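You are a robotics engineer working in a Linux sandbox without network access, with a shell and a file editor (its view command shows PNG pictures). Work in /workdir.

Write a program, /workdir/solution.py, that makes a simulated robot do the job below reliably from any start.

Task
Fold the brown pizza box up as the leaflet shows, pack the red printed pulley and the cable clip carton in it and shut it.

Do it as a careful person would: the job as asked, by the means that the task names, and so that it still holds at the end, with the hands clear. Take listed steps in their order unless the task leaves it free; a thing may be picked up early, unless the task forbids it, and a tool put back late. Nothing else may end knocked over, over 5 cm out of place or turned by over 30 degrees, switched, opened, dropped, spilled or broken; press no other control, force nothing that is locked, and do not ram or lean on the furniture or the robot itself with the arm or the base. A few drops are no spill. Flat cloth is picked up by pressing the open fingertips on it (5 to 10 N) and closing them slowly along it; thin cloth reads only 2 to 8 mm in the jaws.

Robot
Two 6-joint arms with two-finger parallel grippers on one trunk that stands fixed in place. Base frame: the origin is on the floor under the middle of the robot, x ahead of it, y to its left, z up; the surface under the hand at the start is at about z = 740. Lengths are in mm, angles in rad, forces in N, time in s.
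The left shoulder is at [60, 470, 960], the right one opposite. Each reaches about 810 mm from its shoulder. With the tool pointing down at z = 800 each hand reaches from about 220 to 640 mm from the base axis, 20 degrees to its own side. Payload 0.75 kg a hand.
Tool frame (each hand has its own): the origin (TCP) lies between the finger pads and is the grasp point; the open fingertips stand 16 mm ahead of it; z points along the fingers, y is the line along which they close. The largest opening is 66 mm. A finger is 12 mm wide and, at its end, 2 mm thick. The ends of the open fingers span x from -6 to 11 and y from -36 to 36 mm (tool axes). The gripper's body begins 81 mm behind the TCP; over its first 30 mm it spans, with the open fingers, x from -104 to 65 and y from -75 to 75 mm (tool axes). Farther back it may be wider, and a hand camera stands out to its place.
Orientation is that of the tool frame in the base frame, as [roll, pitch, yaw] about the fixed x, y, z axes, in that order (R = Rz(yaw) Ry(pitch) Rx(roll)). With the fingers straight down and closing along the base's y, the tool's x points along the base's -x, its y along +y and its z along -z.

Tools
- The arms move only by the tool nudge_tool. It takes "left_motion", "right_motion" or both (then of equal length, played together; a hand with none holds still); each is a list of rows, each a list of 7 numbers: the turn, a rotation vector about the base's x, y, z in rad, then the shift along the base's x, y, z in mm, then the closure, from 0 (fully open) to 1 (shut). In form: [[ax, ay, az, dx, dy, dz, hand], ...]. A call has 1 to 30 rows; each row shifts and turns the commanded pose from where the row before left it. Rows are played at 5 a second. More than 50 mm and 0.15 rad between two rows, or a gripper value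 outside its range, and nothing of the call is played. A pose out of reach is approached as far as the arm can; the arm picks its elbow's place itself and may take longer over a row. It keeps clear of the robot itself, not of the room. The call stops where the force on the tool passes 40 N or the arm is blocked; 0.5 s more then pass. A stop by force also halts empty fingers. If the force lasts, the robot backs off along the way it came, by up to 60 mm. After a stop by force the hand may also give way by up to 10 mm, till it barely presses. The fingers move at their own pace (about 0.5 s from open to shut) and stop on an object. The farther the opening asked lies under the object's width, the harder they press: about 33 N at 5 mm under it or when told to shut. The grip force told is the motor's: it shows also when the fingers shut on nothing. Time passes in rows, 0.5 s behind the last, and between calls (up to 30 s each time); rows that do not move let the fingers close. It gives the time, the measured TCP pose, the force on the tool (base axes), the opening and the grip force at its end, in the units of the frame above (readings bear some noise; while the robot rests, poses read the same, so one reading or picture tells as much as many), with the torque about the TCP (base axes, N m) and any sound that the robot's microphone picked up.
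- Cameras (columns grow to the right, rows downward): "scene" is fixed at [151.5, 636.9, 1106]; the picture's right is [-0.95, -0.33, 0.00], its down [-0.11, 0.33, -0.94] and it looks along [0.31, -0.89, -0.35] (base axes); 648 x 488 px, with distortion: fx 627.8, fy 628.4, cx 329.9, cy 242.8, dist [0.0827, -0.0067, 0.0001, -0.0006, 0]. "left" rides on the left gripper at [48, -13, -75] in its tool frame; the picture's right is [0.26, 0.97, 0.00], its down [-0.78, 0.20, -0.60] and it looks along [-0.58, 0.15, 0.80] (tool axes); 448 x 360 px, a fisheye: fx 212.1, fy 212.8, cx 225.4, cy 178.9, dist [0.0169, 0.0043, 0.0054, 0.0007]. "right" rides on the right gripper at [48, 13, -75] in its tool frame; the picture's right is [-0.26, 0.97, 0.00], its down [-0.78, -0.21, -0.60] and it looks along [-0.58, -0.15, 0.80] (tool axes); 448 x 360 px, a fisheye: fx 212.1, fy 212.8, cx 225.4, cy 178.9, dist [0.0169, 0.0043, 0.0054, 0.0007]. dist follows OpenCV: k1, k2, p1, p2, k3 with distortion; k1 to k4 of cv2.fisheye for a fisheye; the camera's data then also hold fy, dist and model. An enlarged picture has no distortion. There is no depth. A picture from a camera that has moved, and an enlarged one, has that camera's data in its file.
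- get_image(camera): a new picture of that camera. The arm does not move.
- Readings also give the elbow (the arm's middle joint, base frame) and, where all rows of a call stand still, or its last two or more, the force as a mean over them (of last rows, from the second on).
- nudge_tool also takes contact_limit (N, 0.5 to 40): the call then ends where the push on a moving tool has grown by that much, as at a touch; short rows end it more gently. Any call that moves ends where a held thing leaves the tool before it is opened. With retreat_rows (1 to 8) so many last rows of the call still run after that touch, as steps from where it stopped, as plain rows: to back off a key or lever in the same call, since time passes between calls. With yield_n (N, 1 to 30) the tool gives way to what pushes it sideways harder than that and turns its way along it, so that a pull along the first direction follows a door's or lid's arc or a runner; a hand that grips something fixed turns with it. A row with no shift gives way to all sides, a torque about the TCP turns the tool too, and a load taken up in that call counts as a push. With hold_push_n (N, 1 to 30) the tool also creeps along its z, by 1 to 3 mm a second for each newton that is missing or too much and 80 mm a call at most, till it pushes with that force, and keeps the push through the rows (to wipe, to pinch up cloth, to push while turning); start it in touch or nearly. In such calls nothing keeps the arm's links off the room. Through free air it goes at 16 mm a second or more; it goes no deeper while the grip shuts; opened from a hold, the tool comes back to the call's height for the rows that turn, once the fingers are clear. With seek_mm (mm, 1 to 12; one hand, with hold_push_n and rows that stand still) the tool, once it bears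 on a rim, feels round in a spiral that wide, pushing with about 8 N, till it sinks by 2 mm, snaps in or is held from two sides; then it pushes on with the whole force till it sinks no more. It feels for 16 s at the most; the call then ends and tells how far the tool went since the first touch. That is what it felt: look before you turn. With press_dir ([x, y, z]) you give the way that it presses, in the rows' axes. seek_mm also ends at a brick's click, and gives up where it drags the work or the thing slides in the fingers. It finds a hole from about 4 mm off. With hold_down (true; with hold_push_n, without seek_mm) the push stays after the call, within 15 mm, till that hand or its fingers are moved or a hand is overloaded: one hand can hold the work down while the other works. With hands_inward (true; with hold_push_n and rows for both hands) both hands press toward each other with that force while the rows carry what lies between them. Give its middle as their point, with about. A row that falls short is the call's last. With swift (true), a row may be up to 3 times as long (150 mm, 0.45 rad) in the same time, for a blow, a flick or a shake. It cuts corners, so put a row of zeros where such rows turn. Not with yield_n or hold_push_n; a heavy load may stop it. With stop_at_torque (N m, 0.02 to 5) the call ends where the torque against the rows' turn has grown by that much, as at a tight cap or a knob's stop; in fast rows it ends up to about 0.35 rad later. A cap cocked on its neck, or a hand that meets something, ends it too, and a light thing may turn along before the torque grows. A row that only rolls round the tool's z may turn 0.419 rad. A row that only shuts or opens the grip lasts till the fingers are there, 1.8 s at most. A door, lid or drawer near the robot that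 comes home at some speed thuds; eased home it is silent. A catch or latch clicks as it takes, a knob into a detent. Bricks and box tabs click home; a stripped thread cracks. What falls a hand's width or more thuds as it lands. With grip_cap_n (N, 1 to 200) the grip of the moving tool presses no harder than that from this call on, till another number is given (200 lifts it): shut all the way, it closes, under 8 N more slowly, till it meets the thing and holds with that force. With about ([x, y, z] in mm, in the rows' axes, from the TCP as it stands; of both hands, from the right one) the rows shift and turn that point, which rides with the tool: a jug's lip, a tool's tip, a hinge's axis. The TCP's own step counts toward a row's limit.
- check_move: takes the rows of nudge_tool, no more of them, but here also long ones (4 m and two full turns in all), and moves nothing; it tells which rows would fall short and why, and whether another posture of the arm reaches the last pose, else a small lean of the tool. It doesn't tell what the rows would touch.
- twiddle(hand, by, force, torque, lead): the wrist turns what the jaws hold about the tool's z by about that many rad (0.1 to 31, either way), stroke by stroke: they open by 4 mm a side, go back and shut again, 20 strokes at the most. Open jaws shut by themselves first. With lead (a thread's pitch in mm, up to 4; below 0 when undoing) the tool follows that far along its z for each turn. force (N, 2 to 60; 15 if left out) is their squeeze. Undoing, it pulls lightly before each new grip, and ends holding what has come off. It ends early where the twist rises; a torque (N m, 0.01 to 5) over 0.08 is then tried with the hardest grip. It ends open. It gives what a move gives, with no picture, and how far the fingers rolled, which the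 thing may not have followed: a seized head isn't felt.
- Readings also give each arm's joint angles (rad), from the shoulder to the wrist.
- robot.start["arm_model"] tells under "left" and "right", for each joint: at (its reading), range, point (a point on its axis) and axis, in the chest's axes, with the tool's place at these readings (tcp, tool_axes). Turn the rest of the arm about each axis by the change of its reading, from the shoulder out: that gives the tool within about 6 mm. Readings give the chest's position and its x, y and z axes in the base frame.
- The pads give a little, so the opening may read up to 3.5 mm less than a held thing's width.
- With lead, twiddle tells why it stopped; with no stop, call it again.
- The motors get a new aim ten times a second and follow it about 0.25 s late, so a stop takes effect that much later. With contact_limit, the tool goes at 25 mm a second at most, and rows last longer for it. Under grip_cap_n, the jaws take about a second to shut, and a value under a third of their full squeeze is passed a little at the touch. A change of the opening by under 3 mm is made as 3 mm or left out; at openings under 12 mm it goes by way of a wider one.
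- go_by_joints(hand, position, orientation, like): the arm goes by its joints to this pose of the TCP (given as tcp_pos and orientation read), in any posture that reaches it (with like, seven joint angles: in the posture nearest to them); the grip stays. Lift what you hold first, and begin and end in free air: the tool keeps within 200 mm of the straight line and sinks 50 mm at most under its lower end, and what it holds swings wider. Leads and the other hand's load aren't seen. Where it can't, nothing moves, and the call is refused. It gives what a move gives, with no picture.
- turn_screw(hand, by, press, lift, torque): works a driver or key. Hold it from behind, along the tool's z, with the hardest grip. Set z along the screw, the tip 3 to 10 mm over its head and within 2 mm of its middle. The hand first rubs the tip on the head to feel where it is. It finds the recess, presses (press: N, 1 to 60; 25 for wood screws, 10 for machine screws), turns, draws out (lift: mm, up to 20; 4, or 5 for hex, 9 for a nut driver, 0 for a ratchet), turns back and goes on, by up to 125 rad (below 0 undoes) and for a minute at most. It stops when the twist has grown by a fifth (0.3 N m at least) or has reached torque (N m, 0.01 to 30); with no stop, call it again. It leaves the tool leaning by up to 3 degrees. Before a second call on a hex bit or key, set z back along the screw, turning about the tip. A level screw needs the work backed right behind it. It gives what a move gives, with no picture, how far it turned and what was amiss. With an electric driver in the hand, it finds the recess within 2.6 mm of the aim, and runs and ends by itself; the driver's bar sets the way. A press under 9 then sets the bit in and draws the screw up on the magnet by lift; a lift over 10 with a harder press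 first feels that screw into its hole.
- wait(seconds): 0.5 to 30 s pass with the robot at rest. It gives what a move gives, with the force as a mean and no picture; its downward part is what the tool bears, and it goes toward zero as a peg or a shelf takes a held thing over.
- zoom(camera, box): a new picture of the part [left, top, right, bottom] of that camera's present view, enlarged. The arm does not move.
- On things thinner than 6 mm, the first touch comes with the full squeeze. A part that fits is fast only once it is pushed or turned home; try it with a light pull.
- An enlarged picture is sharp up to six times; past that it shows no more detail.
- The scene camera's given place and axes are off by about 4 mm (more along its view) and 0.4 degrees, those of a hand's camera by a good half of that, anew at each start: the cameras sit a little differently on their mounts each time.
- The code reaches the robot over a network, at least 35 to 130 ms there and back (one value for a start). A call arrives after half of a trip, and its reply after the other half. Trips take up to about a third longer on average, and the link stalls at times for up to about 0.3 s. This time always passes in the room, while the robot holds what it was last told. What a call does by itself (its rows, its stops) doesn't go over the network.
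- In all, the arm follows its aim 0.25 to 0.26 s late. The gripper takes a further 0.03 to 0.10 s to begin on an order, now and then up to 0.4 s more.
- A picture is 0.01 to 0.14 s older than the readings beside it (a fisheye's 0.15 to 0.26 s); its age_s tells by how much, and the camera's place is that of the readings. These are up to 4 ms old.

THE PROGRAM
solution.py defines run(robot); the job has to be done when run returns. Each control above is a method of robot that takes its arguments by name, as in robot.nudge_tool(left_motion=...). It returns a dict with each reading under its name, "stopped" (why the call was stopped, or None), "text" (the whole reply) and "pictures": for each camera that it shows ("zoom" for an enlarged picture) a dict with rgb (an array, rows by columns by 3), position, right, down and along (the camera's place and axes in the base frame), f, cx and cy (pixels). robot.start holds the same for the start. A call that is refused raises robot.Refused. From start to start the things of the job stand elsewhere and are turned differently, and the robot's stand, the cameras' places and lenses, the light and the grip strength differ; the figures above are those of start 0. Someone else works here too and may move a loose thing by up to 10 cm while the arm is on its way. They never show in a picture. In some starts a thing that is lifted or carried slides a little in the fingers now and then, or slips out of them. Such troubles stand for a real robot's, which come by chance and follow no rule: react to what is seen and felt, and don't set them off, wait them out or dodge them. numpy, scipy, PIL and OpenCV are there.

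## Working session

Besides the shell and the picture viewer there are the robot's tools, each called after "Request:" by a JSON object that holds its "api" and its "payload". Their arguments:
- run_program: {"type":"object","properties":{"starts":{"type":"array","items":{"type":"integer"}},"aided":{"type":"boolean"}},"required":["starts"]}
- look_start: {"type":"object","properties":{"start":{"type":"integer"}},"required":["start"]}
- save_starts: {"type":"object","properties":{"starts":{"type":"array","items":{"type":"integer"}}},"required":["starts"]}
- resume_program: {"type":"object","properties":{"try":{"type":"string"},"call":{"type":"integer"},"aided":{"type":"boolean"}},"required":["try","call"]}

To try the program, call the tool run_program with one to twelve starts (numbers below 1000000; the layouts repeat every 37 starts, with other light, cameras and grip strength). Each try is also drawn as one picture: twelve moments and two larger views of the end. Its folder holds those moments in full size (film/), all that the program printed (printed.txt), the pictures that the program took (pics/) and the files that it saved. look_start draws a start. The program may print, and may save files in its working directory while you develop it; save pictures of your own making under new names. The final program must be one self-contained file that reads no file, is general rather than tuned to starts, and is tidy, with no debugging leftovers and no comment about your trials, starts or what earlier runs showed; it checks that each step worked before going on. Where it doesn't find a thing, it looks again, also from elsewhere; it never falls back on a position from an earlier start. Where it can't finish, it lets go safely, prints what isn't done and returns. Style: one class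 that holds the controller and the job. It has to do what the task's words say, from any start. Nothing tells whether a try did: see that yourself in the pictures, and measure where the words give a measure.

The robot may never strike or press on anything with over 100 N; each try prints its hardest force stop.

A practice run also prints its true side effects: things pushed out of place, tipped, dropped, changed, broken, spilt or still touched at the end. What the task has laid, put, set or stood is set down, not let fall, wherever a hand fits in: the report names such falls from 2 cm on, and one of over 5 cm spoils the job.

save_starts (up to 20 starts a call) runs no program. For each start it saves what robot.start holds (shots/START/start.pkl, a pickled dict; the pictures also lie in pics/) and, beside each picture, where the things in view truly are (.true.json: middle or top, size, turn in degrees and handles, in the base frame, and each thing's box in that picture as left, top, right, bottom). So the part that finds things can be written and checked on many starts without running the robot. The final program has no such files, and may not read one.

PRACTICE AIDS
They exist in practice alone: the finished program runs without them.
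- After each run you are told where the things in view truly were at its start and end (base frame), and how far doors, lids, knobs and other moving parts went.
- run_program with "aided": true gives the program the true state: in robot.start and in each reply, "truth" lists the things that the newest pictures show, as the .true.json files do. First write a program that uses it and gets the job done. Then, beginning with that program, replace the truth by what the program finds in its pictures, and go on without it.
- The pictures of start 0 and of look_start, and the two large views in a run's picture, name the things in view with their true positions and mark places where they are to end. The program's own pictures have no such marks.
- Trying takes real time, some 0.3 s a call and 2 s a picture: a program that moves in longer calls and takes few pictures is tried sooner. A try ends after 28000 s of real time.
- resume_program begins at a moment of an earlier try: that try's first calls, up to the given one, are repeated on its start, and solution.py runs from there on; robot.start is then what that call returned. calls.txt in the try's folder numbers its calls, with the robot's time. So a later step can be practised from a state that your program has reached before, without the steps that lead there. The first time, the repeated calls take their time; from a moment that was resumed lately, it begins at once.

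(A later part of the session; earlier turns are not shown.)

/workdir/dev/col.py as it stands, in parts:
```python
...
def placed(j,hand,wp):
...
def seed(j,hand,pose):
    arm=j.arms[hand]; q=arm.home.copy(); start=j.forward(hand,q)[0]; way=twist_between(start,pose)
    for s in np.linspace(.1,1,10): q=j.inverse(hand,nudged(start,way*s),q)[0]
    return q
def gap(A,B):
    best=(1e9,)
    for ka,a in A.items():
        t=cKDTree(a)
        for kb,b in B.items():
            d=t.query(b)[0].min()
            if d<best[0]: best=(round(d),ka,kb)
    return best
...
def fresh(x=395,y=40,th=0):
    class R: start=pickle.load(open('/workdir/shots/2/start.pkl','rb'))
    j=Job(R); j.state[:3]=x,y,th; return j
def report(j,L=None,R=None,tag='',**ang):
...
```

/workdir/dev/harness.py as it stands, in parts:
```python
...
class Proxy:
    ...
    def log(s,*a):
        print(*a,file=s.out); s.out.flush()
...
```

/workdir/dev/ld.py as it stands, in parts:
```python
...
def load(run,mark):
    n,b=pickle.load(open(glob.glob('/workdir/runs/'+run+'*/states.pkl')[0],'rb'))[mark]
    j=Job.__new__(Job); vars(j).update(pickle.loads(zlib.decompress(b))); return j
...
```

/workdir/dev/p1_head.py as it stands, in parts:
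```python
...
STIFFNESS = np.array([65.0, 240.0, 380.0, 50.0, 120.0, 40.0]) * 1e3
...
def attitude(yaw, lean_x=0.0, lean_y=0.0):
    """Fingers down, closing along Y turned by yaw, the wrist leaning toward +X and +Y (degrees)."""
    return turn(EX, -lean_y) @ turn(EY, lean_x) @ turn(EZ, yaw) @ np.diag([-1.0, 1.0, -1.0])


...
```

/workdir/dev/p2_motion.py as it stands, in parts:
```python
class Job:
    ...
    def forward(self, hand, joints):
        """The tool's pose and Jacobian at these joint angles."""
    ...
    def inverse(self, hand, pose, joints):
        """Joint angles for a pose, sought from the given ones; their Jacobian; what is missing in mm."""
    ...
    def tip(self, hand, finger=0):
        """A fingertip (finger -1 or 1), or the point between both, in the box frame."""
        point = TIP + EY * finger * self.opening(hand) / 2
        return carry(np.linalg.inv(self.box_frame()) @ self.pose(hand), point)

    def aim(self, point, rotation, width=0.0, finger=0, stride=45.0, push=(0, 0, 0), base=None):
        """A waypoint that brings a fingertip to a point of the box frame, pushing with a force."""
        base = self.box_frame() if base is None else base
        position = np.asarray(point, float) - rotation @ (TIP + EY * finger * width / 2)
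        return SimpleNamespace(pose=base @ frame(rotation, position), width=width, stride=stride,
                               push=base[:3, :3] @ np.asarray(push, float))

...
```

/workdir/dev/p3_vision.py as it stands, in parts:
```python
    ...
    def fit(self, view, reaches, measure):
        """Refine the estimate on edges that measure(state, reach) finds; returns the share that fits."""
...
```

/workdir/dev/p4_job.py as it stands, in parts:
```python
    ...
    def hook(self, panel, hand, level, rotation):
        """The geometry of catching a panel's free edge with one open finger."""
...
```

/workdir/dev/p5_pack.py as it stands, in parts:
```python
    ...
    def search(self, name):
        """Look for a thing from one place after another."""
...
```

```bash
cd /workdir/dev; cat col.py t7.py ld.py ed.py mont.py
```

```text
from ld import *
from scipy.spatial import cKDTree
def boxpts(lo,hi,s=6):
    g=np.stack(np.meshgrid(*[np.linspace(a,b,max(2,int((b-a)/s)+1)) for a,b in zip(lo,hi)],indexing='ij'),-1).reshape(-1,3)
    return g[((g==lo)|(g==hi)).any(1)]
def hand_parts(hand,w):
    f=[]
    for s in(-1,1):
        for b in np.arange(0,94,2.):
            x0=-1-.385*min(b,68); x1=9+.21*min(b,52)+(.6*(min(b,66)-52) if b>52 else 0); y0=w/2+.083*min(b,50); y1=w/2+1.2+.46*min(b,50)
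            for x in np.linspace(x0,x1,5): f+=[(x,s*y0,16-b),(x,s*y1,16-b)]
            for x in (x0,x1): f+=[(x,s*(y0+y1)/2,16-b)]
    cy=-13 if hand=='left' else 13
    body=[(36*np.cos(a),36*np.sin(a),z) for a in np.arange(0,6.28,.2) for z in np.arange(-235,-100,6.)]
    return dict(finger=np.array(f),rail=boxpts((-32,-75,-102),(30,75,-77)),cam=boxpts((34,cy-14,-95),(65,cy+14,-66)),bracket=boxpts((-110,-25,-152),(-30,25,-103)),body=np.array(body))
def placed(j,hand,wp):
    q,J,miss=j.inverse(hand,wp.pose,wp.__dict__.get('q',seed(j,hand,wp.pose)))
    parts={k:carry(wp.pose,v) for k,v in hand_parts(hand,wp.width).items()}
    arm=j.arms[hand]; pose=np.eye(4); pts=[]
    for axis,point,a in zip(arm.axes,arm.points,q-arm.home):
        pts.append(carry(pose,point)); R=spin(axis*a); pose=pose@frame(R,point-R@point)
    e,wr=pts[2],carry(wp.pose,(0,0,-200)); d=unit(wr-e); u=unit(np.cross(d,EZ)); v=np.cross(d,u)
    parts['forearm']=np.array([e+(wr-e)*t+38*(u*np.cos(a)+v*np.sin(a)) for t in np.linspace(0,1,40) for a in np.arange(0,6.28,.3)])
    return parts,q,miss
def seed(j,hand,pose):
    arm=j.arms[hand]; q=arm.home.copy(); start=j.forward(hand,q)[0]; way=twist_between(start,pose)
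    for s in np.linspace(.1,1,10): q=j.inverse(hand,nudged(start,way*s),q)[0]
    return q
def gap(A,B):
    best=(1e9,)
    for ka,a in A.items():
        t=cKDTree(a)
        for kb,b in B.items():
            d=t.query(b)[0].min()
            if d<best[0]: best=(round(d),ka,kb)
    return best
def card(j,**ang):
    out={}
    for n,p in j.folded(**{k.replace('_',' '):v for k,v in ang.items()}).items():
        o=np.array(PANELS[n][3],np.float32); g=np.stack(np.meshgrid(np.arange(o[:,0].min(),o[:,0].max()+.1,3),np.arange(o[:,1].min(),o[:,1].max()+.1,3)),-1).reshape(-1,2)
        g=np.array([q for q in g if cv2.pointPolygonTest(o,(float(q[0]),float(q[1])),False)>=0]+list(np.concatenate([np.linspace(a,b,40) for a,b in zip(o,np.roll(o,-1,0))])))
        out[n]=carry(j.box_frame()@p,np.c_[g,np.full(len(g),1.3)])
    return out
def fresh(x=395,y=40,th=0):
    class R: start=pickle.load(open('/workdir/shots/2/start.pkl','rb'))
    j=Job(R); j.state[:3]=x,y,th; return j
def report(j,L=None,R=None,tag='',**ang):
    P={};s=tag
    for h,wp in(('left',L),('right',R)):
        if wp is None: continue
        P[h],q,miss=placed(j,h,wp); lim=j.arms[h].limits
        reach=np.linalg.norm(carry(wp.pose,(0,0,-200))-(60,470*(1 if h=='left' else -1),960))
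        low={k:v for k,v in P[h].items() if k!='finger'}
        s+=' | %s q%s%s reach %.0f minx %.0f z %.0f'%(h[0],q.round(1),' LIM' if ((q<lim[:,0])|(q>lim[:,1])).any() else '',reach,min(v[:,0].min() for v in low.values()),min(v[:,2].min() for v in low.values())-TABLE)+(' MISS%.0f'%miss if miss>1 else '')
        if ang: s+=' card%s'%(gap(low,card(j,**ang)),)
    if len(P)==2: s+=' | hands %s'%(gap(P['left'],P['right']),)
    print(s.replace("'",""))
from col import *
j=fresh(340,30,-90)
for h in HANDS: print(j.arms[h].limits.T, j.arms[h].home)
tray=dict(front=90,rim=85,inner=95,near_wall=89,far_wall=89,near_front_ear=90,far_front_ear=90,near_back_ear=93,far_back_ear=93,near_wing=102,far_wing=102,flap=52,back=44,lid=17)
W=frame(position=(0,0,TABLE))
for yaw in (0,-45,-90,-135,-179,45,90,135):
    report(j,j.aim((500,150,10),attitude(yaw),60,base=W),None,'y%d'%yaw,**tray)
    report(j,None,j.aim((500,-120,10),attitude(yaw),60,base=W),'y%d'%yaw,**tray)
report(j,j.aim((0,83,24),attitude(0,-12,0)),None,'slide',**tray)
for yaw in (0,90,-90,180):
  for X,Y in ((0,-30),(0,35)):
    report(j,j.aim((X,Y,6),attitude(yaw,-10,0),56),None,'put %d %d'%(yaw,Y),**tray)
    report(j,None,j.aim((X,Y,6),attitude(yaw,10,0),56),'put %d %d'%(yaw,Y),**tray)
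import pickle,zlib,glob,numpy as np
src=''.join(open('/workdir/dev/'+p).read() for p in ['p1_head.py','p2_motion.py','p3_vision.py']+(['p4_job.py','p5_pack.py','p6_run.py'] if glob.glob('/workdir/dev/p4_job.py') else []))
exec(src)
np.set_printoptions(precision=2,suppress=True,linewidth=200)
def load(run,mark):
    n,b=pickle.load(open(glob.glob('/workdir/runs/'+run+'*/states.pkl')[0],'rb'))[mark]
    j=Job.__new__(Job); vars(j).update(pickle.loads(zlib.decompress(b))); return j
def pics(run):
    out=[]
    for p in pickle.load(open(glob.glob('/workdir/runs/'+run+'*/pics.pkl')[0],'rb')):
        j=Job.__new__(Job); vars(j).update(pickle.loads(zlib.decompress(p['state']))); p['job']=j; out.append(p)
    return out
def sub(path,a,b,new):
    s=open(path).read(); i=s.index(a); k=s.index(b,i) if b else len(s); open(path,'w').write(s[:i]+new+s[k:])
def rep(path,a,new):
    s=open(path).read(); assert a in s,a; open(path,'w').write(s.replace(a,new))
#!/usr/bin/env python3
# mont.py run n n n [run: ...] -> /tmp/m.png ; D=1 draws the estimate
import sys,os
from ld import *
ims=[]
for spec in ' '.join(sys.argv[1:]).split(','):
    a=spec.split(); ps=pics(a[0]); sel=[int(x) for x in a[1:]]
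    for k,p in enumerate(ps):
        if sel and p['n'] not in sel: continue
        im=np.ascontiguousarray(p['pic']['rgb'][...,::-1]); j=p['job']
        if os.environ.get('D'):
            v=j.prepared(p['cam'],p['pic'])
            if os.environ['D']=='2' and k+1<len(ps): j.state=ps[k+1]['job'].state
            for name,pose in j.folded().items():
                c=np.array(PANELS[name][3],float); ring=np.concatenate([np.linspace(a_,b_,8,endpoint=False) for a_,b_ in zip(c,np.roll(c,-1,0))])
                cv2.polylines(im,[np.round(project(v.lens,carry(j.box_to_camera(v)@pose,np.c_[ring,np.full(len(ring),1.3)]))).astype(np.int32)],True,(0,255,0),1)
        cv2.putText(im,'%s %d %s'%(a[0][:3]+a[0][9:],p['n'],p['cam'][0]),(5,18),0,0.6,(0,255,255),2); ims.append(im)
ims=ims[:12]
while len(ims)%3: ims.append(ims[0]*0)
cv2.imwrite('/tmp/m.png',np.vstack([np.hstack(ims[i:i+3]) for i in range(0,len(ims),3)]))
```

```bash
cd /workdir; cat > dev/cl.py <<'E'
#!/usr/bin/env python3
# compact log: cl.py RUN from_call to_call  (shows only truth angles that changed)
import sys,glob,re
f=glob.glob('/workdir/runs/'+sys.argv[1]+'*/log.txt')[0]; a,b=int(sys.argv[2]),int(sys.argv[3])
old={}; n=0; obox=None; fit={}
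for l in open(f):
    l=l.rstrip(); m=re.match(r'#(\d+)',l)
    if m: n=int(m.group(1))
    l=re.sub(r'\[ +','[',l); l=re.sub(r' +\]',']',l); l=re.sub(r' +',' ',l)
    l=re.sub(r'\[([^\]]*)\]',lambda m:'['+' '.join(('%.0f'%float(x) if re.match(r'-?[\d.]+$',x) else x) for x in m.group(1).split()).replace('-0 ','0 ')+']',l)
    if l.startswith('#'):
        def ch(m):
            k,v=m.group(1),float(m.group(2))
            if abs(old.get(k,-999)-v)<1.5: return ''
            old[k]=v; return ' %s=%.0f'%(k,v)
        l=re.sub(r' ([a-zA-Z]+)=(-?[\d.]+)',ch,l)
        m=re.search(r' box\[[^\]]*\] -?\d+',l)
        if m:
            if m.group(0)==obox: l=l.replace(m.group(0),'')
            obox=m.group(0)
        l=l.replace(' tip[','[').replace('the force on the tool passed its limit at ','')
        l=re.sub(r'\(the readings.*','',l)
    elif l.startswith(' fit'):
        def ch(m):
            k,v=m.group(1),float(m.group(2))
            if abs(fit.get(k,-999)-v)<3: return ''
            fit[k]=v; return ' %s=%.0f'%(k,v)
        l=re.sub(r' ([a-zA-Z]+)=(-?[\d.]+)',ch,l)
    if a<=n<=b: print(l[:int(sys.argv[4]) if len(sys.argv)>4 else 200])
E
chmod +x dev/cl.py; ln -sf dev/cl.py cl; ./cl 058_start2 117 150; echo; ./cl 058_start0 128 138
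```

```text
#117 205s L[-44 61 106] lag[0 -100 91] F[-3 4 1] w44 nFE=90 fFE=89 FW=88 WT=7 IW=6
#118 209s L[-44 31 56] lag[0 -34 -50] F[-1 2 5] w24 fS=89 fFE=99 FW=90 WT=83 IW=13
#119 212s L[-44 31 56] lag[0 -4 -1] F[-2 1 5] w24 R[-79 -2 22] lag[2 -2 -0] F[0 -3 20] w2 WT=85
#120 215s L[2 181 104] lag[46 143 49] F[-5 2 -0] w60 fS=81 nFE=87 fFE=81 FW=50 WT=46 IW=1
#121 pic left
 fit l 0.95 [396 57 -5] FW=54 WT=49 IW=2 nFE=82 fFE=83
 fit l 0.73 [398 57 -6] WT=8
 fit l 0.43 [393 56 -4] FW=10 WT=5
== mark s6 call 121
== step 6 lock the inner wall's tabs
#122 216s L[1 149 67] lag[6 -28 -38] F[0 0 2] w60
#123 223s L[0 79 20] lag[0 -77 -45] F[0 -4 6] w32 box[398 57 741] -4 fS=91 nFE=90 fFE=90 FW=89 WT=98 IW=60
#124 225s L[-1 78 18] lag[-1 2 -4] F[6 -7 -2] w20 box[398 60 742] -3 WT=91 IW=71
!! TROUBLE lock_front : the left hand has no proper hold of the front wall
#125 227s L[-2 77 18] lag[-2 -6 0] F[-1 1 1] w34 box[398 60 741] -3 fS=89 WT=89 IW=62
#126 228s L[-3 84 53] lag[-3 1 35] F[0 0 -1] w34 box[398 60 741] -2 fS=87 fFE=88 FW=73 WT=68 IW=42
#127 230s L[0 85 143] lag[0 2 85] F[0 0 -2] w34 box[398 60 741] -3 fS=81 nFE=86 fFE=81 FW=51 WT=55 IW=35
#128 231s R[-85 -10 6] lag[-1 -8 -16] F[-1 0 -3] w16 nS=84 nFE=82
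#129 232s R[-84 -20 57] lag[1 -18 35] F[3 6 -4] w16
#130 234s R[-83 -17 148] lag[2 2 90] F[1 0 -2] w16
#131 237s L[-26 113 226] lag[-29 27 78] F[0 0 -2] w66 R[5 -203 230] lag[94 -178 85] F[4 4 -1] w66
#132 pic left
#133 pic right
 fit l 0.93 [390 54 -3] FW=50 WT=53 IW=5
 fit r 0.82 [393 55 -3]
#134 241s L[2 130 131] lag[20 20 -98] F[0 0 1] w66 R[-42 -21 111] lag[-43 178 -122] F[-3 -3 0] w66
#135 pic right
 fit r 0.94 [394 56 -3]
#136 242s R[-91 -1 52] lag[-51 21 -58] F[1 1 1] w66
#137 243s R[-88 -2 22] lag[0 -2 -28] F[0 0 2] w66
#138 245s R[-78 0 22] lag[10 0 0] F[-2 -5 2] w2 box[400 59 742] -3 nS=89 nFE=86
#139 246s R[-78 0 22] lag[4 0 -0] F[-3 -6 19] w2 box[400 59 741] -3
#140 249s L[-2 152 67] lag[3 27 -65] F[0 0 2] w60
#141 256s L[0 83 18] lag[0 -76 -46] F[0 -1 3] w30 box[401 60 741] -3 fS=90 nFE=90 fFE=90 FW=88 WT=88 IW=72
#142 259s L[0 85 17] lag[0 9 -6] F[2 -2 1] w11 box[401 61 741] -3 WT=70 IW=106
#143 260s L[0 86 17] lag[0 2 -1] F[5 -4 -3] w11
#144 262s L[1 86 11] lag[0 2 -7] F[1 0 10] w11
#145 263s L[0 86 6] lag[0 2 -6] F[2 -2 11] w12
#146 263s L[0 86 4] lag[0 2 -4] F[0 -1 19] w11
#147 266s L[2 110 127] lag[1 31 119] F[6 -3 -0] w66 box[401 61 741] -2
#148 pic left
 fit l 0.88 [390 59 -2] FW=89 WT=83 IW=96 nFE=85
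 fit l 0.82 [391 52 -2] FW=74 WT=49 IW=55 nFE=80
#149 268s R[-79 1 86] lag[-1 2 63] F[1 1 -3] w30
== mark s7 call 149
== step 7 fold the far wing in
#150 272s R[70 -359 200] lag[155 -357 111] F[-3 -1 -1] w66

#128 221s L[-47 33 54] lag[-3 -1 -2] F[-2 2 4] w24 R[-80 -3 21] lag[2 -3 -1] F[-1 -4 19] w2 WT=89 IW=11
#129 223s L[-1 178 104] lag[42 140 49] F[-4 1 0] w60 fS=82 nFE=87 fFE=81 FW=49 WT=47 IW=1
#130 pic left
 fit l 0.97 [386 52 -2] FW=53 WT=46 IW=-2 fFE=86
 fit l 0.76 [386 53 -2] WT=8
 fit l 0.41 [387 51 -2] FW=10 WT=5 IW=2
== mark s6 call 130
== step 6 lock the inner wall's tabs
#131 224s L[-2 152 64] lag[-5 -25 -41] F[0 -1 1] w60
#132 231s L[2 77 20] lag[2 -82 -45] F[1 -5 6] w31 box[386 51 741] -2 fS=90 nFE=90 fFE=90 FW=89 WT=97 IW=62
#133 233s L[1 81 20] lag[1 5 -2] F[3 -3 -1] w8 box[386 53 741] -1 fS=88 WT=73 IW=108
#134 234s L[1 81 20] lag[1 -2 2] F[2 -4 -1] w9 box[386 53 742] -1
#135 236s L[-1 81 9] lag[-1 -2 -9] F[2 -3 6] w9 box[386 53 741] -1 WT=82 IW=99 !! heard: click, click
#136 238s L[3 111 127] lag[3 32 115] F[4 -3 -1] w66
#137 pic left
 fit l 0.88 [375 52 -0] FW=88 WT=83 IW=96 nFE=84
 fit l 0.5 [386 52 -2] FW=55 WT=50 IW=55 nFE=81
#138 241s R[-82 3 90] lag[-12 1 68] F[2 0 -2] w30
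== mark s7 call 138
== step 7 fold the far wing in
```

```bash
cd /workdir; ./cl 058_start4 367 399; echo; ./cl 058_start0 357 378
```

```text
#367 642s L[-159 130 149] lag[-156 71 39] F[4 5 -2] w66
== mark s13 call 367
== step 13 shut the lid
#368 646s R[330 100 200] lag[121 -27 48] F[0 6 0] w66
#369 647s L[2 80 63] lag[162 -50 -87] F[1 1 1] w40
#370 649s L[-1 82 24] lag[-1 -2 -38] F[-3 -2 4] w8 box[336 29 741] -91
#371 653s L[-115 38 23] lag[-118 -42 -1] F[2 2 1] w8 box[377 61 742] -1 FW=90 BW=43
#372 655s L[0 85 75] lag[0 1 52] F[0 0 -2] w30 box[377 61 741] -1
#373 656s L[3 103 133] lag[3 23 57] F[3 -3 -0] w66
#374 pic left
 fit l 1.0 [379 63 -0]
#375 657s L[1 92 131] lag[1 -2 0] F[4 -3 -1] w66
#376 pic left
 fit l 0.96 [379 64 -0]
#377 pic right
 fit r 0.94 [379 62 -0]
 gauge FL 33 0.31
#378 659s L[5 83 64] lag[3 -3 -70] F[1 0 2] w0
#379 660s L[1 81 53] lag[1 2 -9] F[-4 3 10] w0
#380 662s L[1 82 53] lag[0 0 0] F[2 0 8] w0
#381 664s R[-7 -171 99] lag[-68 185 -107] F[-2 -3 1] w0 box[378 61 741] -1
#382 666s R[-2 -42 114] lag[-2 129 14] F[-3 -5 3] w0 box[378 61 742] -1 nBE=90 BW=90 LID=35
#383 667s R[-1 -21 94] lag[-1 21 -23] F[-4 -5 3] w0 box[378 61 741] -1 LID=60
#384 670s L[-5 57 150] lag[-6 -43 101] F[-3 6 -1] w49 box[378 62 741] -1
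#385 671s L[-2 67 113] lag[-1 16 -45] F[4 -6 -0] w49 box[380 66 741] -1 LID=65
#386 673s R[4 -109 48] lag[4 -86 -45] F[-2 -3 2] w0 box[380 67 741] -1
#387 674s R[-1 -87 46] lag[-1 21 -0] F[-3 -3 2] w0
#388 676s L[1 66 106] lag[1 8 -10] F[4 -4 -0] w43 R[-2 -85 46] lag[-2 3 0] F[-3 -2 2] w0 box[381 64 741] -2 LID=69
#389 677s L[1 64 101] lag[0 4 -4] F[4 -2 -1] w40 R[-3 -84 46] lag[-3 4 0] F[-2 -4 2] w0 box[381 60 741] -2 LID=71 FL=64
#390 678s L[2 66 94] lag[2 7 -6] F[1 0 2] w35 R[-3 -84 46] lag[-3 4 0] F[-3 -5 1] w0 box[383 61 741] -2 BW=89 LID=74 FL=76
#391 679s L[2 66 90] lag[1 9 -6] F[0 3 2] w33 R[-3 -84 46] lag[-3 4 0] F[-3 -5 2] w0 LID=76 FL=83
#392 680s L[2 70 78] lag[2 12 -11] F[-1 3 5] w33 R[-2 -84 46] lag[-2 4 0] F[-3 -5 0] w0 LID=78 FL=85
#393 681s L[4 69 76] lag[3 8 0] F[-3 7 14] w35 R[-1 -86 46] lag[-1 2 -0] F[-1 -4 2] w0 box[384 60 741] -2
#394 683s L[-1 76 71] lag[-1 1 10] F[-4 5 1] w40 R[-2 -85 46] lag[-2 4 -0] F[-2 -3 2] w0 box[384 59 741] -2 fBE=90 LID=83 FL=56
#395 685s L[1 73 58] lag[1 -1 -11] F[1 0 10] w30 BW=90 LID=88 FL=18
#396 692s L[1 73 57] lag[1 3 4] F[1 0 10] w30 R[-2 -84 46] lag[-2 4 -0] F[-2 -3 2] w0 FL=10
#397 694s L[3 134 135] lag[2 70 80] F[5 -2 -1] w66 R[1 -160 150] lag[1 -72 104] F[4 3 -2] w66 box[384 60 741] -2 nBE=87 BW=51 LID=52 FL=32
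#398 pic left
 fit l 0.97 [383 63 -1] BW=88 LID=92 FL=88
 fit l 0.98 [383 63 -1] FL=63
 fit l 0.98 [383 63 -1] BW=94 LID=84 FL=80
 fit l 0.97 [383 63 -1] BW=55 LID=40 FL=60
!! TROUBLE shut_lid : the lid is not shut
#399 698s L[63 163 256] lag[66 24 127] F[-6 3 -2] w66

#357 pic right
 fit r 0.8 [381 55 1]
 gauge FL 72 0.29
#358 617s L[5 83 62] lag[4 -6 -72] F[-1 2 1] w0
#359 618s L[3 82 53] lag[2 2 -9] F[-3 2 8] w0
#360 620s L[3 83 53] lag[0 0 -0] F[4 -3 7] w0 box[383 61 742] 0
#361 622s R[-11 -178 98] lag[-66 173 -107] F[-3 -1 2] w0
#362 624s R[-2 -42 111] lag[-2 128 11] F[-3 -4 2] w0 BW=91 LID=38
#363 625s R[1 -21 94] lag[0 21 -23] F[-3 -5 2] w0 box[383 62 742] 0 t1 LID=61
#364 628s L[-6 54 143] lag[-8 -39 96] F[-3 3 -0] w44 box[382 65 741] 1 LID=59
#365 629s L[1 64 105] lag[1 16 -45] F[5 -4 0] w44 box[383 63 741] 1 LID=69
#366 630s R[2 -109 48] lag[2 -85 -45] F[-2 -2 1] w0
#367 632s R[-2 -88 47] lag[-2 20 1] F[-3 -3 2] w0
#368 633s L[1 64 103] lag[1 2 -4] F[2 -1 1] w44 R[-3 -86 46] lag[-3 2 0] F[-2 -3 1] w0 box[382 62 741] 1
#369 634s L[1 63 98] lag[1 3 -7] F[4 -1 -0] w40 R[-3 -86 46] lag[-3 2 0] F[-3 -5 2] w0 box[383 61 741] 0 BW=89 LID=73 FL=77
#370 635s L[3 64 94] lag[2 6 -7] F[1 3 2] w35 R[-2 -87 46] lag[-2 1 0] F[-2 -5 1] w0 box[384 62 741] 0 BW=87 LID=76 FL=88
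#371 636s L[5 64 89] lag[4 8 -7] F[0 3 3] w33 R[-2 -88 46] lag[-2 0 -0] F[-1 -7 2] w0 box[386 62 741] -1 fBE=92 LID=79 FL=98
#372 637s L[4 68 76] lag[4 10 -14] F[-1 3 3] w32 R[-2 -87 46] lag[-2 1 -0] F[-2 -6 1] w0 box[386 62 741] 0 nBE=90 fBE=90 LID=84
#373 638s L[3 69 67] lag[3 9 -10] F[1 3 2] w32 R[-2 -87 46] lag[-2 1 -0] F[-2 -5 1] w0 box[385 62 741] 0 LID=87 FL=96
#374 640s L[-2 72 70] lag[-2 -3 8] F[-3 4 2] w40 R[-3 -86 46] lag[-3 2 -0] F[-2 -2 1] w0 box[384 64 741] 0 FL=91
#375 642s L[-2 70 50] lag[-2 -3 -19] F[-1 3 3] w30 box[384 65 741] 0 LID=93 FL=86
#376 649s L[-2 70 50] lag[-2 1 -3] F[0 0 2] w30 R[-3 -85 46] lag[-3 3 -0] F[-2 -1 1] w0
#377 651s L[2 129 134] lag[1 66 79] F[5 -2 -1] w66 R[1 -161 150] lag[1 -73 104] F[3 3 -3] w66 box[383 66 741] 0
#378 pic left
 fit l 1.0 [381 64 1] BW=89 LID=94 FL=88
 fit l 1.0 [381 64 1] LID=89 FL=67
 fit l 0.88 [381 65 0] LID=76 FL=82
 fit l 0.82 [382 64 0] BW=55 LID=40 FL=60
== mark end call 378
```

```bash
cd /workdir; ./cl 058_start7 44 62 260; echo; ./cl 058_start7 281 301; nproc
```

```text
#44 70s L[1 72 131] lag[-101 16 41] F[5 -3 -1] w66
#45 pic left
 fit l 0.98 [383 98 -4] fS=82
 fit l 0.67 [383 98 -4] fS=35
 fit l 0.96 [383 98 -4] fS=-17
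#46 72s R[-6 44 77] lag[2 -2 69] F[0 0 -3] w0 box[395 90 741] -4
== mark s2 call 46
== step 2 fold the near wall up
#47 73s R[20 43 14] lag[28 -3 -70] F[-4 -8 3] w0
#48 74s R[19 47 9] lag[4 1 -6] F[-4 -8 8] w0 box[396 92 741] -4
#49 76s R[19 47 8] lag[0 0 -0] F[-4 -7 13] w0
#50 77s R[19 47 8] lag[0 0 -0] F[1 3 19] w0 !! right hand out of reach, approached as far as the arm can: row 2 (row 2: joint 2 at its end (1 is at the shoulder); short by 26.0 mm and 0.052 rad)
!! TROUBLE fold_wall near: a hand fell short of its way
#51 78s R[21 45 9] lag[2 -2 0] F[6 7 11] w13 box[394 91 741] -4
#52 79s R[4 14 8] lag[-15 -33 1] F[5 8 1] w14 box[380 71 741] -3
#53 81s R[3 8 84] lag[-15 -14 45] F[0 0 -3] w14
#54 84s L[-7 72 232] lag[-16 -4 102] F[1 0 -2] w66 R[-1 -259 189] lag[-16 -272 65] F[4 3 -1] w66
#55 pic left
#56 pic right
 fit l 0.99 [370 75 -2] fS=82
 fit r 0.96 [370 76 -3]
#57 88s L[-3 20 16] lag[-9 -71 -214] F[-1 0 1] w0 R[-1 -124 5] lag[-24 98 -226] F[-4 -6 18] w0 box[381 73 741] -3
#58 89s L[-4 21 6] lag[-4 1 -10] F[-7 9 16] w0
#59 90s L[-4 22 6] lag[0 0 0] F[4 -5 3] w0
#60 92s R[1 -120 6] lag[2 10 -10] F[0 1 -0] w0 box[383 76 741] -2 !! stopped in row 2 (right hand): 40 N 
!! TROUBLE fold_wall near: stopped in row 2 (right hand): the force on the tool passed its limit at 40 N (the readings are from after the stop); the commanded pose is now the measured one
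#61 93s L[-2 25 7] lag[2 1 0] F[1 -2 -2] w14
#62 94s L[0 34 44] lag[4 10 38] F[4 -4 -3] w14

#281 464s L[-2 22 4] lag[-2 2 -1] F[0 0 24] w0 R[-37 -48 9] lag[0 0 -3] F[-1 -4 2] w30 nBE=153
#282 466s R[-19 -90 64] lag[18 -42 52] F[3 3 -4] w30 nBE=91
#283 467s R[27 -115 23] lag[49 -27 -49] F[-5 -6 2] w48
#284 470s R[34 -45 11] lag[10 68 -14] F[-5 -7 3] w30 fBE=162
#285 479s L[-2 22 4] lag[-2 2 -1] F[0 0 23] w0 R[35 -45 11] lag[-2 3 -2] F[-4 -5 3] w30
#286 480s R[20 -86 68] lag[-17 -38 55] F[5 6 -3] w30 fBE=97
#287 481s R[3 -191 122] lag[-18 -102 49] F[4 4 -2] w66
#288 pic right
 fit r 0.98 [382 153 1] nBE=91 fBE=92
 gauge nBE 92 0.37
 gauge fBE 99 0.45
#289 485s R[0 -334 108] lag[1 -141 -10] F[2 2 -2] w30
#290 pic right
 fit r 0.91 [382 153 2] fBE=98
 gauge FL 58 0.12
#291 486s R[-5 -321 45] lag[2 21 -54] F[-3 -2 1] w30
#292 488s R[-1 -303 14] lag[-1 18 -30] F[-5 -3 6] w2
#293 491s R[4 -225 172] lag[4 90 160] F[-7 -8 -1] w2 box[394 148 741] 3 LID=14 FL=45
#294 495s L[2 26 4] lag[-1 2 -1] F[-1 0 22] w0 R[5 -224 173] lag[5 1 -2] F[-6 -7 -1] w2
#295 498s R[-1 -259 35] lag[-1 -47 -145] F[0 1 1] w66 box[393 148 741] 2 FL=55
#296 500s R[1 14 194] lag[1 270 155] F[-3 -6 3] w66 BW=90 LID=36 FL=-8
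#297 509s L[1 25 4] lag[-2 1 -1] F[0 -1 24] w0 R[2 15 192] lag[1 7 -8] F[-3 -3 3] w66 LID=38
#298 512s R[7 -243 229] lag[7 -251 29] F[4 3 -2] w66 BW=43 LID=23 FL=24
#299 513s L[1 21 80] lag[-2 -3 75] F[1 0 -3] w0
#300 pic right
 fit r 0.81 [383 161 4] BW=39 LID=25
 fit r 0.26 [382 153 2] BW=10 LID=45
 fit r 0.23 [382 153 2] LID=5
#301 pic left
 fit l 0.98 [385 154 3] BW=40 LID=24
== mark s11 call 301
== step 11 pack the carton
2
```

```bash
cd /workdir/dev; grep -m1 -o "left hand out of reach.*" ../runs/058_start4/printed.txt ../runs/058_start4/log.txt | cut -c1-400; cat > t13.py <<'E'
from col import *
import pickle
raw=pickle.load(open('/workdir/runs/058_start4/raw.pkl','rb'))
for n,r,c in raw:
    if n==226: print([l for l in r['text'].split('\n') if 'reach' in l])
j=fresh(385,150,0)
print(j.arms['right'].limits.T)
tray=dict(front=90,rim=85,inner=95,near_wall=89,far_wall=89,near_front_ear=90,far_front_ear=90,near_back_ear=80,far_back_ear=80,near_wing=102,far_wing=102)
def cmd(j,h,wp):
    q,J,_=j.inverse(h,wp.pose,seed(j,h,wp.pose)); lead=J[:3].T@wp.push/STIFFNESS
    return SimpleNamespace(pose=j.forward(h,q+lead)[0],width=wp.width)
for LX,LY,Lrot in ((0,-205,(-90,0,30)),(15,-205,(-90,0,30)),(25,-200,(-90,0,35)),(25,-200,(-60,0,35)),(25,-200,(-45,0,35)),(25,-200,(-120,0,35)),(25,-200,(-135,0,35))):
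  for RX,Rrot in ((15,(-5,-20,-5)),(-15,(-5,-28,-5))):
    L=j.aim((LX,LY,3),attitude(*Lrot),push=(0,0,-25))
    at,_,length,_=j.hook('flap','right',RX,attitude(*Rrot))
    PL=placed(j,'left',L)[0]; PLc=placed(j,'left',cmd(j,'left',L))[0]
    out=[]
    for wp in (at(length+8,75),at(length+8,40),at(length,0,15,9),at(10,30,10),at(-11,29,3,width=30),at(0,length,width=30),at(30,length+12,width=30)):
        a=gap(PL,placed(j,'right',wp)[0]); b=gap(PLc,placed(j,'right',cmd(j,'right',wp))[0]); out.append('%d/%d'%(a[0],b[0]))
    print((LX,LY,Lrot),RX,Rrot,*out,a[1:],end=' '); report(j,L,None,'',**tray)
for y in (55,80,95):
  for x in (388,400):
    j.state[:3]=x,y,-5
    for Y,rot in ((46,(-90,0,-37)),(30,(-90,0,-37)),(46,(-90,-10,-37)),(46,(-90,0,-45))):
        wp=j.aim((15,Y,3),attitude(*rot),push=(0,0,-29)); q,J,_=j.inverse('right',wp.pose,seed(j,'right',wp.pose)); print(x,y,Y,rot,q[1].round(2),(q+J[:3].T@wp.push/STIFFNESS)[1].round(2),end=' | ')
    print()
E
python3 t13.py
```

```text
../runs/058_start4/log.txt:left hand out of reach, approached as far as the arm can: row 4 (row 4: the arm would meet the other arm; short by 6.0 mm and 0.0 rad)
['left hand out of reach, approached as far as the arm can: row 4 (row 4: the arm would meet the other arm; short by 6.0 mm and 0.0 rad)']
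[[-3.05 -1.82  0.03 -3.05 -1.83 -3.05]
 [ 3.05  1.22  3.11  3.05  2.2   3.05]]
(0, -205, (-90, 0, 30)) 15 (-5, -20, -5) 5/28 6/16 25/1 1/1 2/1 1/2 5/20 ('bracket', 'rail')  | l q[ 0.9  0.9  1.2  0.5  0.7 -1. ] reach 532 minx 197 z 44 card(18, cam, near back ear)
(0, -205, (-90, 0, 30)) -15 (-5, -28, -5) 15/28 9/25 27/14 0/1 2/1 2/2 7/30 ('bracket', 'rail')  | l q[ 0.9  0.9  1.2  0.5  0.7 -1. ] reach 532 minx 197 z 44 card(18, cam, near back ear)
(15, -205, (-90, 0, 30)) 15 (-5, -20, -5) 8/29 7/20 25/2 1/1 1/1 1/1 5/24 ('bracket', 'rail')  | l q[ 0.9  1.   1.1  0.5  0.7 -1. ] reach 541 minx 205 z 44 card(20, cam, far back ear)
(15, -205, (-90, 0, 30)) -15 (-5, -28, -5) 21/33 15/29 33/28 9/9 11/3 10/6 12/35 ('bracket', 'rail')  | l q[ 0.9  1.   1.1  0.5  0.7 -1. ] reach 541 minx 205 z 44 card(20, cam, far back ear)
(25, -200, (-90, 0, 35)) 15 (-5, -20, -5) 26/45 26/37 37/3 1/1 2/2 1/11 25/42 ('bracket', 'rail')  | l q[ 0.9  1.   1.2  0.7  0.6 -1.2] reach 532 minx 213 z 35 card(6, cam, far back ear)
(25, -200, (-90, 0, 35)) -15 (-5, -28, -5) 39/51 35/49 49/38 23/19 25/18 23/25 33/54 ('bracket', 'rail')  | l q[ 0.9  1.   1.2  0.7  0.6 -1.2] reach 532 minx 213 z 35 card(6, cam, far back ear)
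(25, -200, (-60, 0, 35)) 15 (-5, -20, -5) 50/60 45/54 38/34 8/18 4/32 18/37 46/63 ('bracket', 'rail')  | l q[ 0.8  1.   1.2  0.7  0.6 -0.7] reach 533 minx 214 z 40 card(9, rail, far back ear)
(25, -200, (-60, 0, 35)) -15 (-5, -28, -5) 61/82 54/73 41/40 20/21 16/43 30/60 59/88 ('rail', 'rail')  | l q[ 0.8  1.   1.2  0.7  0.6 -0.7] reach 533 minx 214 z 40 card(9, rail, far back ear)
(25, -200, (-45, 0, 35)) 15 (-5, -20, -5) 50/78 40/63 32/28 3/7 3/31 15/47 45/76 ('rail', 'rail')  | l q[ 0.8  1.   1.2  0.7  0.6 -0.4] reach 534 minx 214 z 38 card(1, rail, far back ear)
(25, -200, (-45, 0, 35)) -15 (-5, -28, -5) 56/77 52/68 39/40 20/18 18/39 29/56 57/87 ('rail', 'rail')  | l q[ 0.8  1.   1.2  0.7  0.6 -0.4] reach 534 minx 214 z 38 card(1, rail, far back ear)
(25, -200, (-120, 0, 35)) 15 (-5, -20, -5) 26/48 28/37 42/2 3/1 1/1 3/11 26/42 ('bracket', 'rail')  | l q[ 0.9  0.9  1.2  0.7  0.6 -1.7] reach 531 minx 212 z 32 card(2, cam, far back ear)
(25, -200, (-120, 0, 35)) -15 (-5, -28, -5) 37/51 32/48 40/17 1/2 3/9 7/23 30/53 ('bracket', 'rail')  | l q[ 0.9  0.9  1.2  0.7  0.6 -1.7] reach 531 minx 212 z 32 card(2, cam, far back ear)
(25, -200, (-135, 0, 35)) 15 (-5, -20, -5) 34/66 35/50 44/11 6/2 6/6 5/24 33/54 ('bracket', 'rail')  | l q[ 0.9  0.9  1.2  0.7  0.6 -2. ] reach 530 minx 211 z 34 card(3, cam, far back ear)
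(25, -200, (-135, 0, 35)) -15 (-5, -28, -5) 40/59 38/50 41/16 4/7 1/9 9/25 37/54 ('bracket', 'rail')  | l q[ 0.9  0.9  1.2  0.7  0.6 -2. ] reach 530 minx 211 z 34 card(3, cam, far back ear)
388 55 46 (-90, 0, -37) 1.04 1.12 | 388 55 30 (-90, 0, -37) 0.99 1.07 | 388 55 46 (-90, -10, -37) 0.99 1.07 | 388 55 46 (-90, 0, -45) 1.02 1.1 | 
400 55 46 (-90, 0, -37) 1.07 1.15 | 400 55 30 (-90, 0, -37) 1.02 1.1 | 400 55 46 (-90, -10, -37) 1.01 1.09 | 400 55 46 (-90, 0, -45) 1.05 1.13 | 
388 80 46 (-90, 0, -37) 1.13 1.21 | 388 80 30 (-90, 0, -37) 1.07 1.15 | 388 80 46 (-90, -10, -37) 1.06 1.14 | 388 80 46 (-90, 0, -45) 1.09 1.17 | 
400 80 46 (-90, 0, -37) 1.17 1.25 | 400 80 30 (-90, 0, -37) 1.1 1.18 | 400 80 46 (-90, -10, -37) 1.09 1.17 | 400 80 46 (-90, 0, -45) 1.12 1.2 | 
388 95 46 (-90, 0, -37) 1.19 1.28 | 388 95 30 (-90, 0, -37) 1.12 1.2 | 388 95 46 (-90, -10, -37) 1.12 1.2 | 388 95 46 (-90, 0, -45) 1.14 1.22 | 
400 95 46 (-90, 0, -37) 1.24 1.33 | 400 95 30 (-90, 0, -37) 1.16 1.24 | 400 95 46 (-90, -10, -37) 1.15 1.23 | 400 95 46 (-90, 0, -45) 1.17 1.26 | 
```

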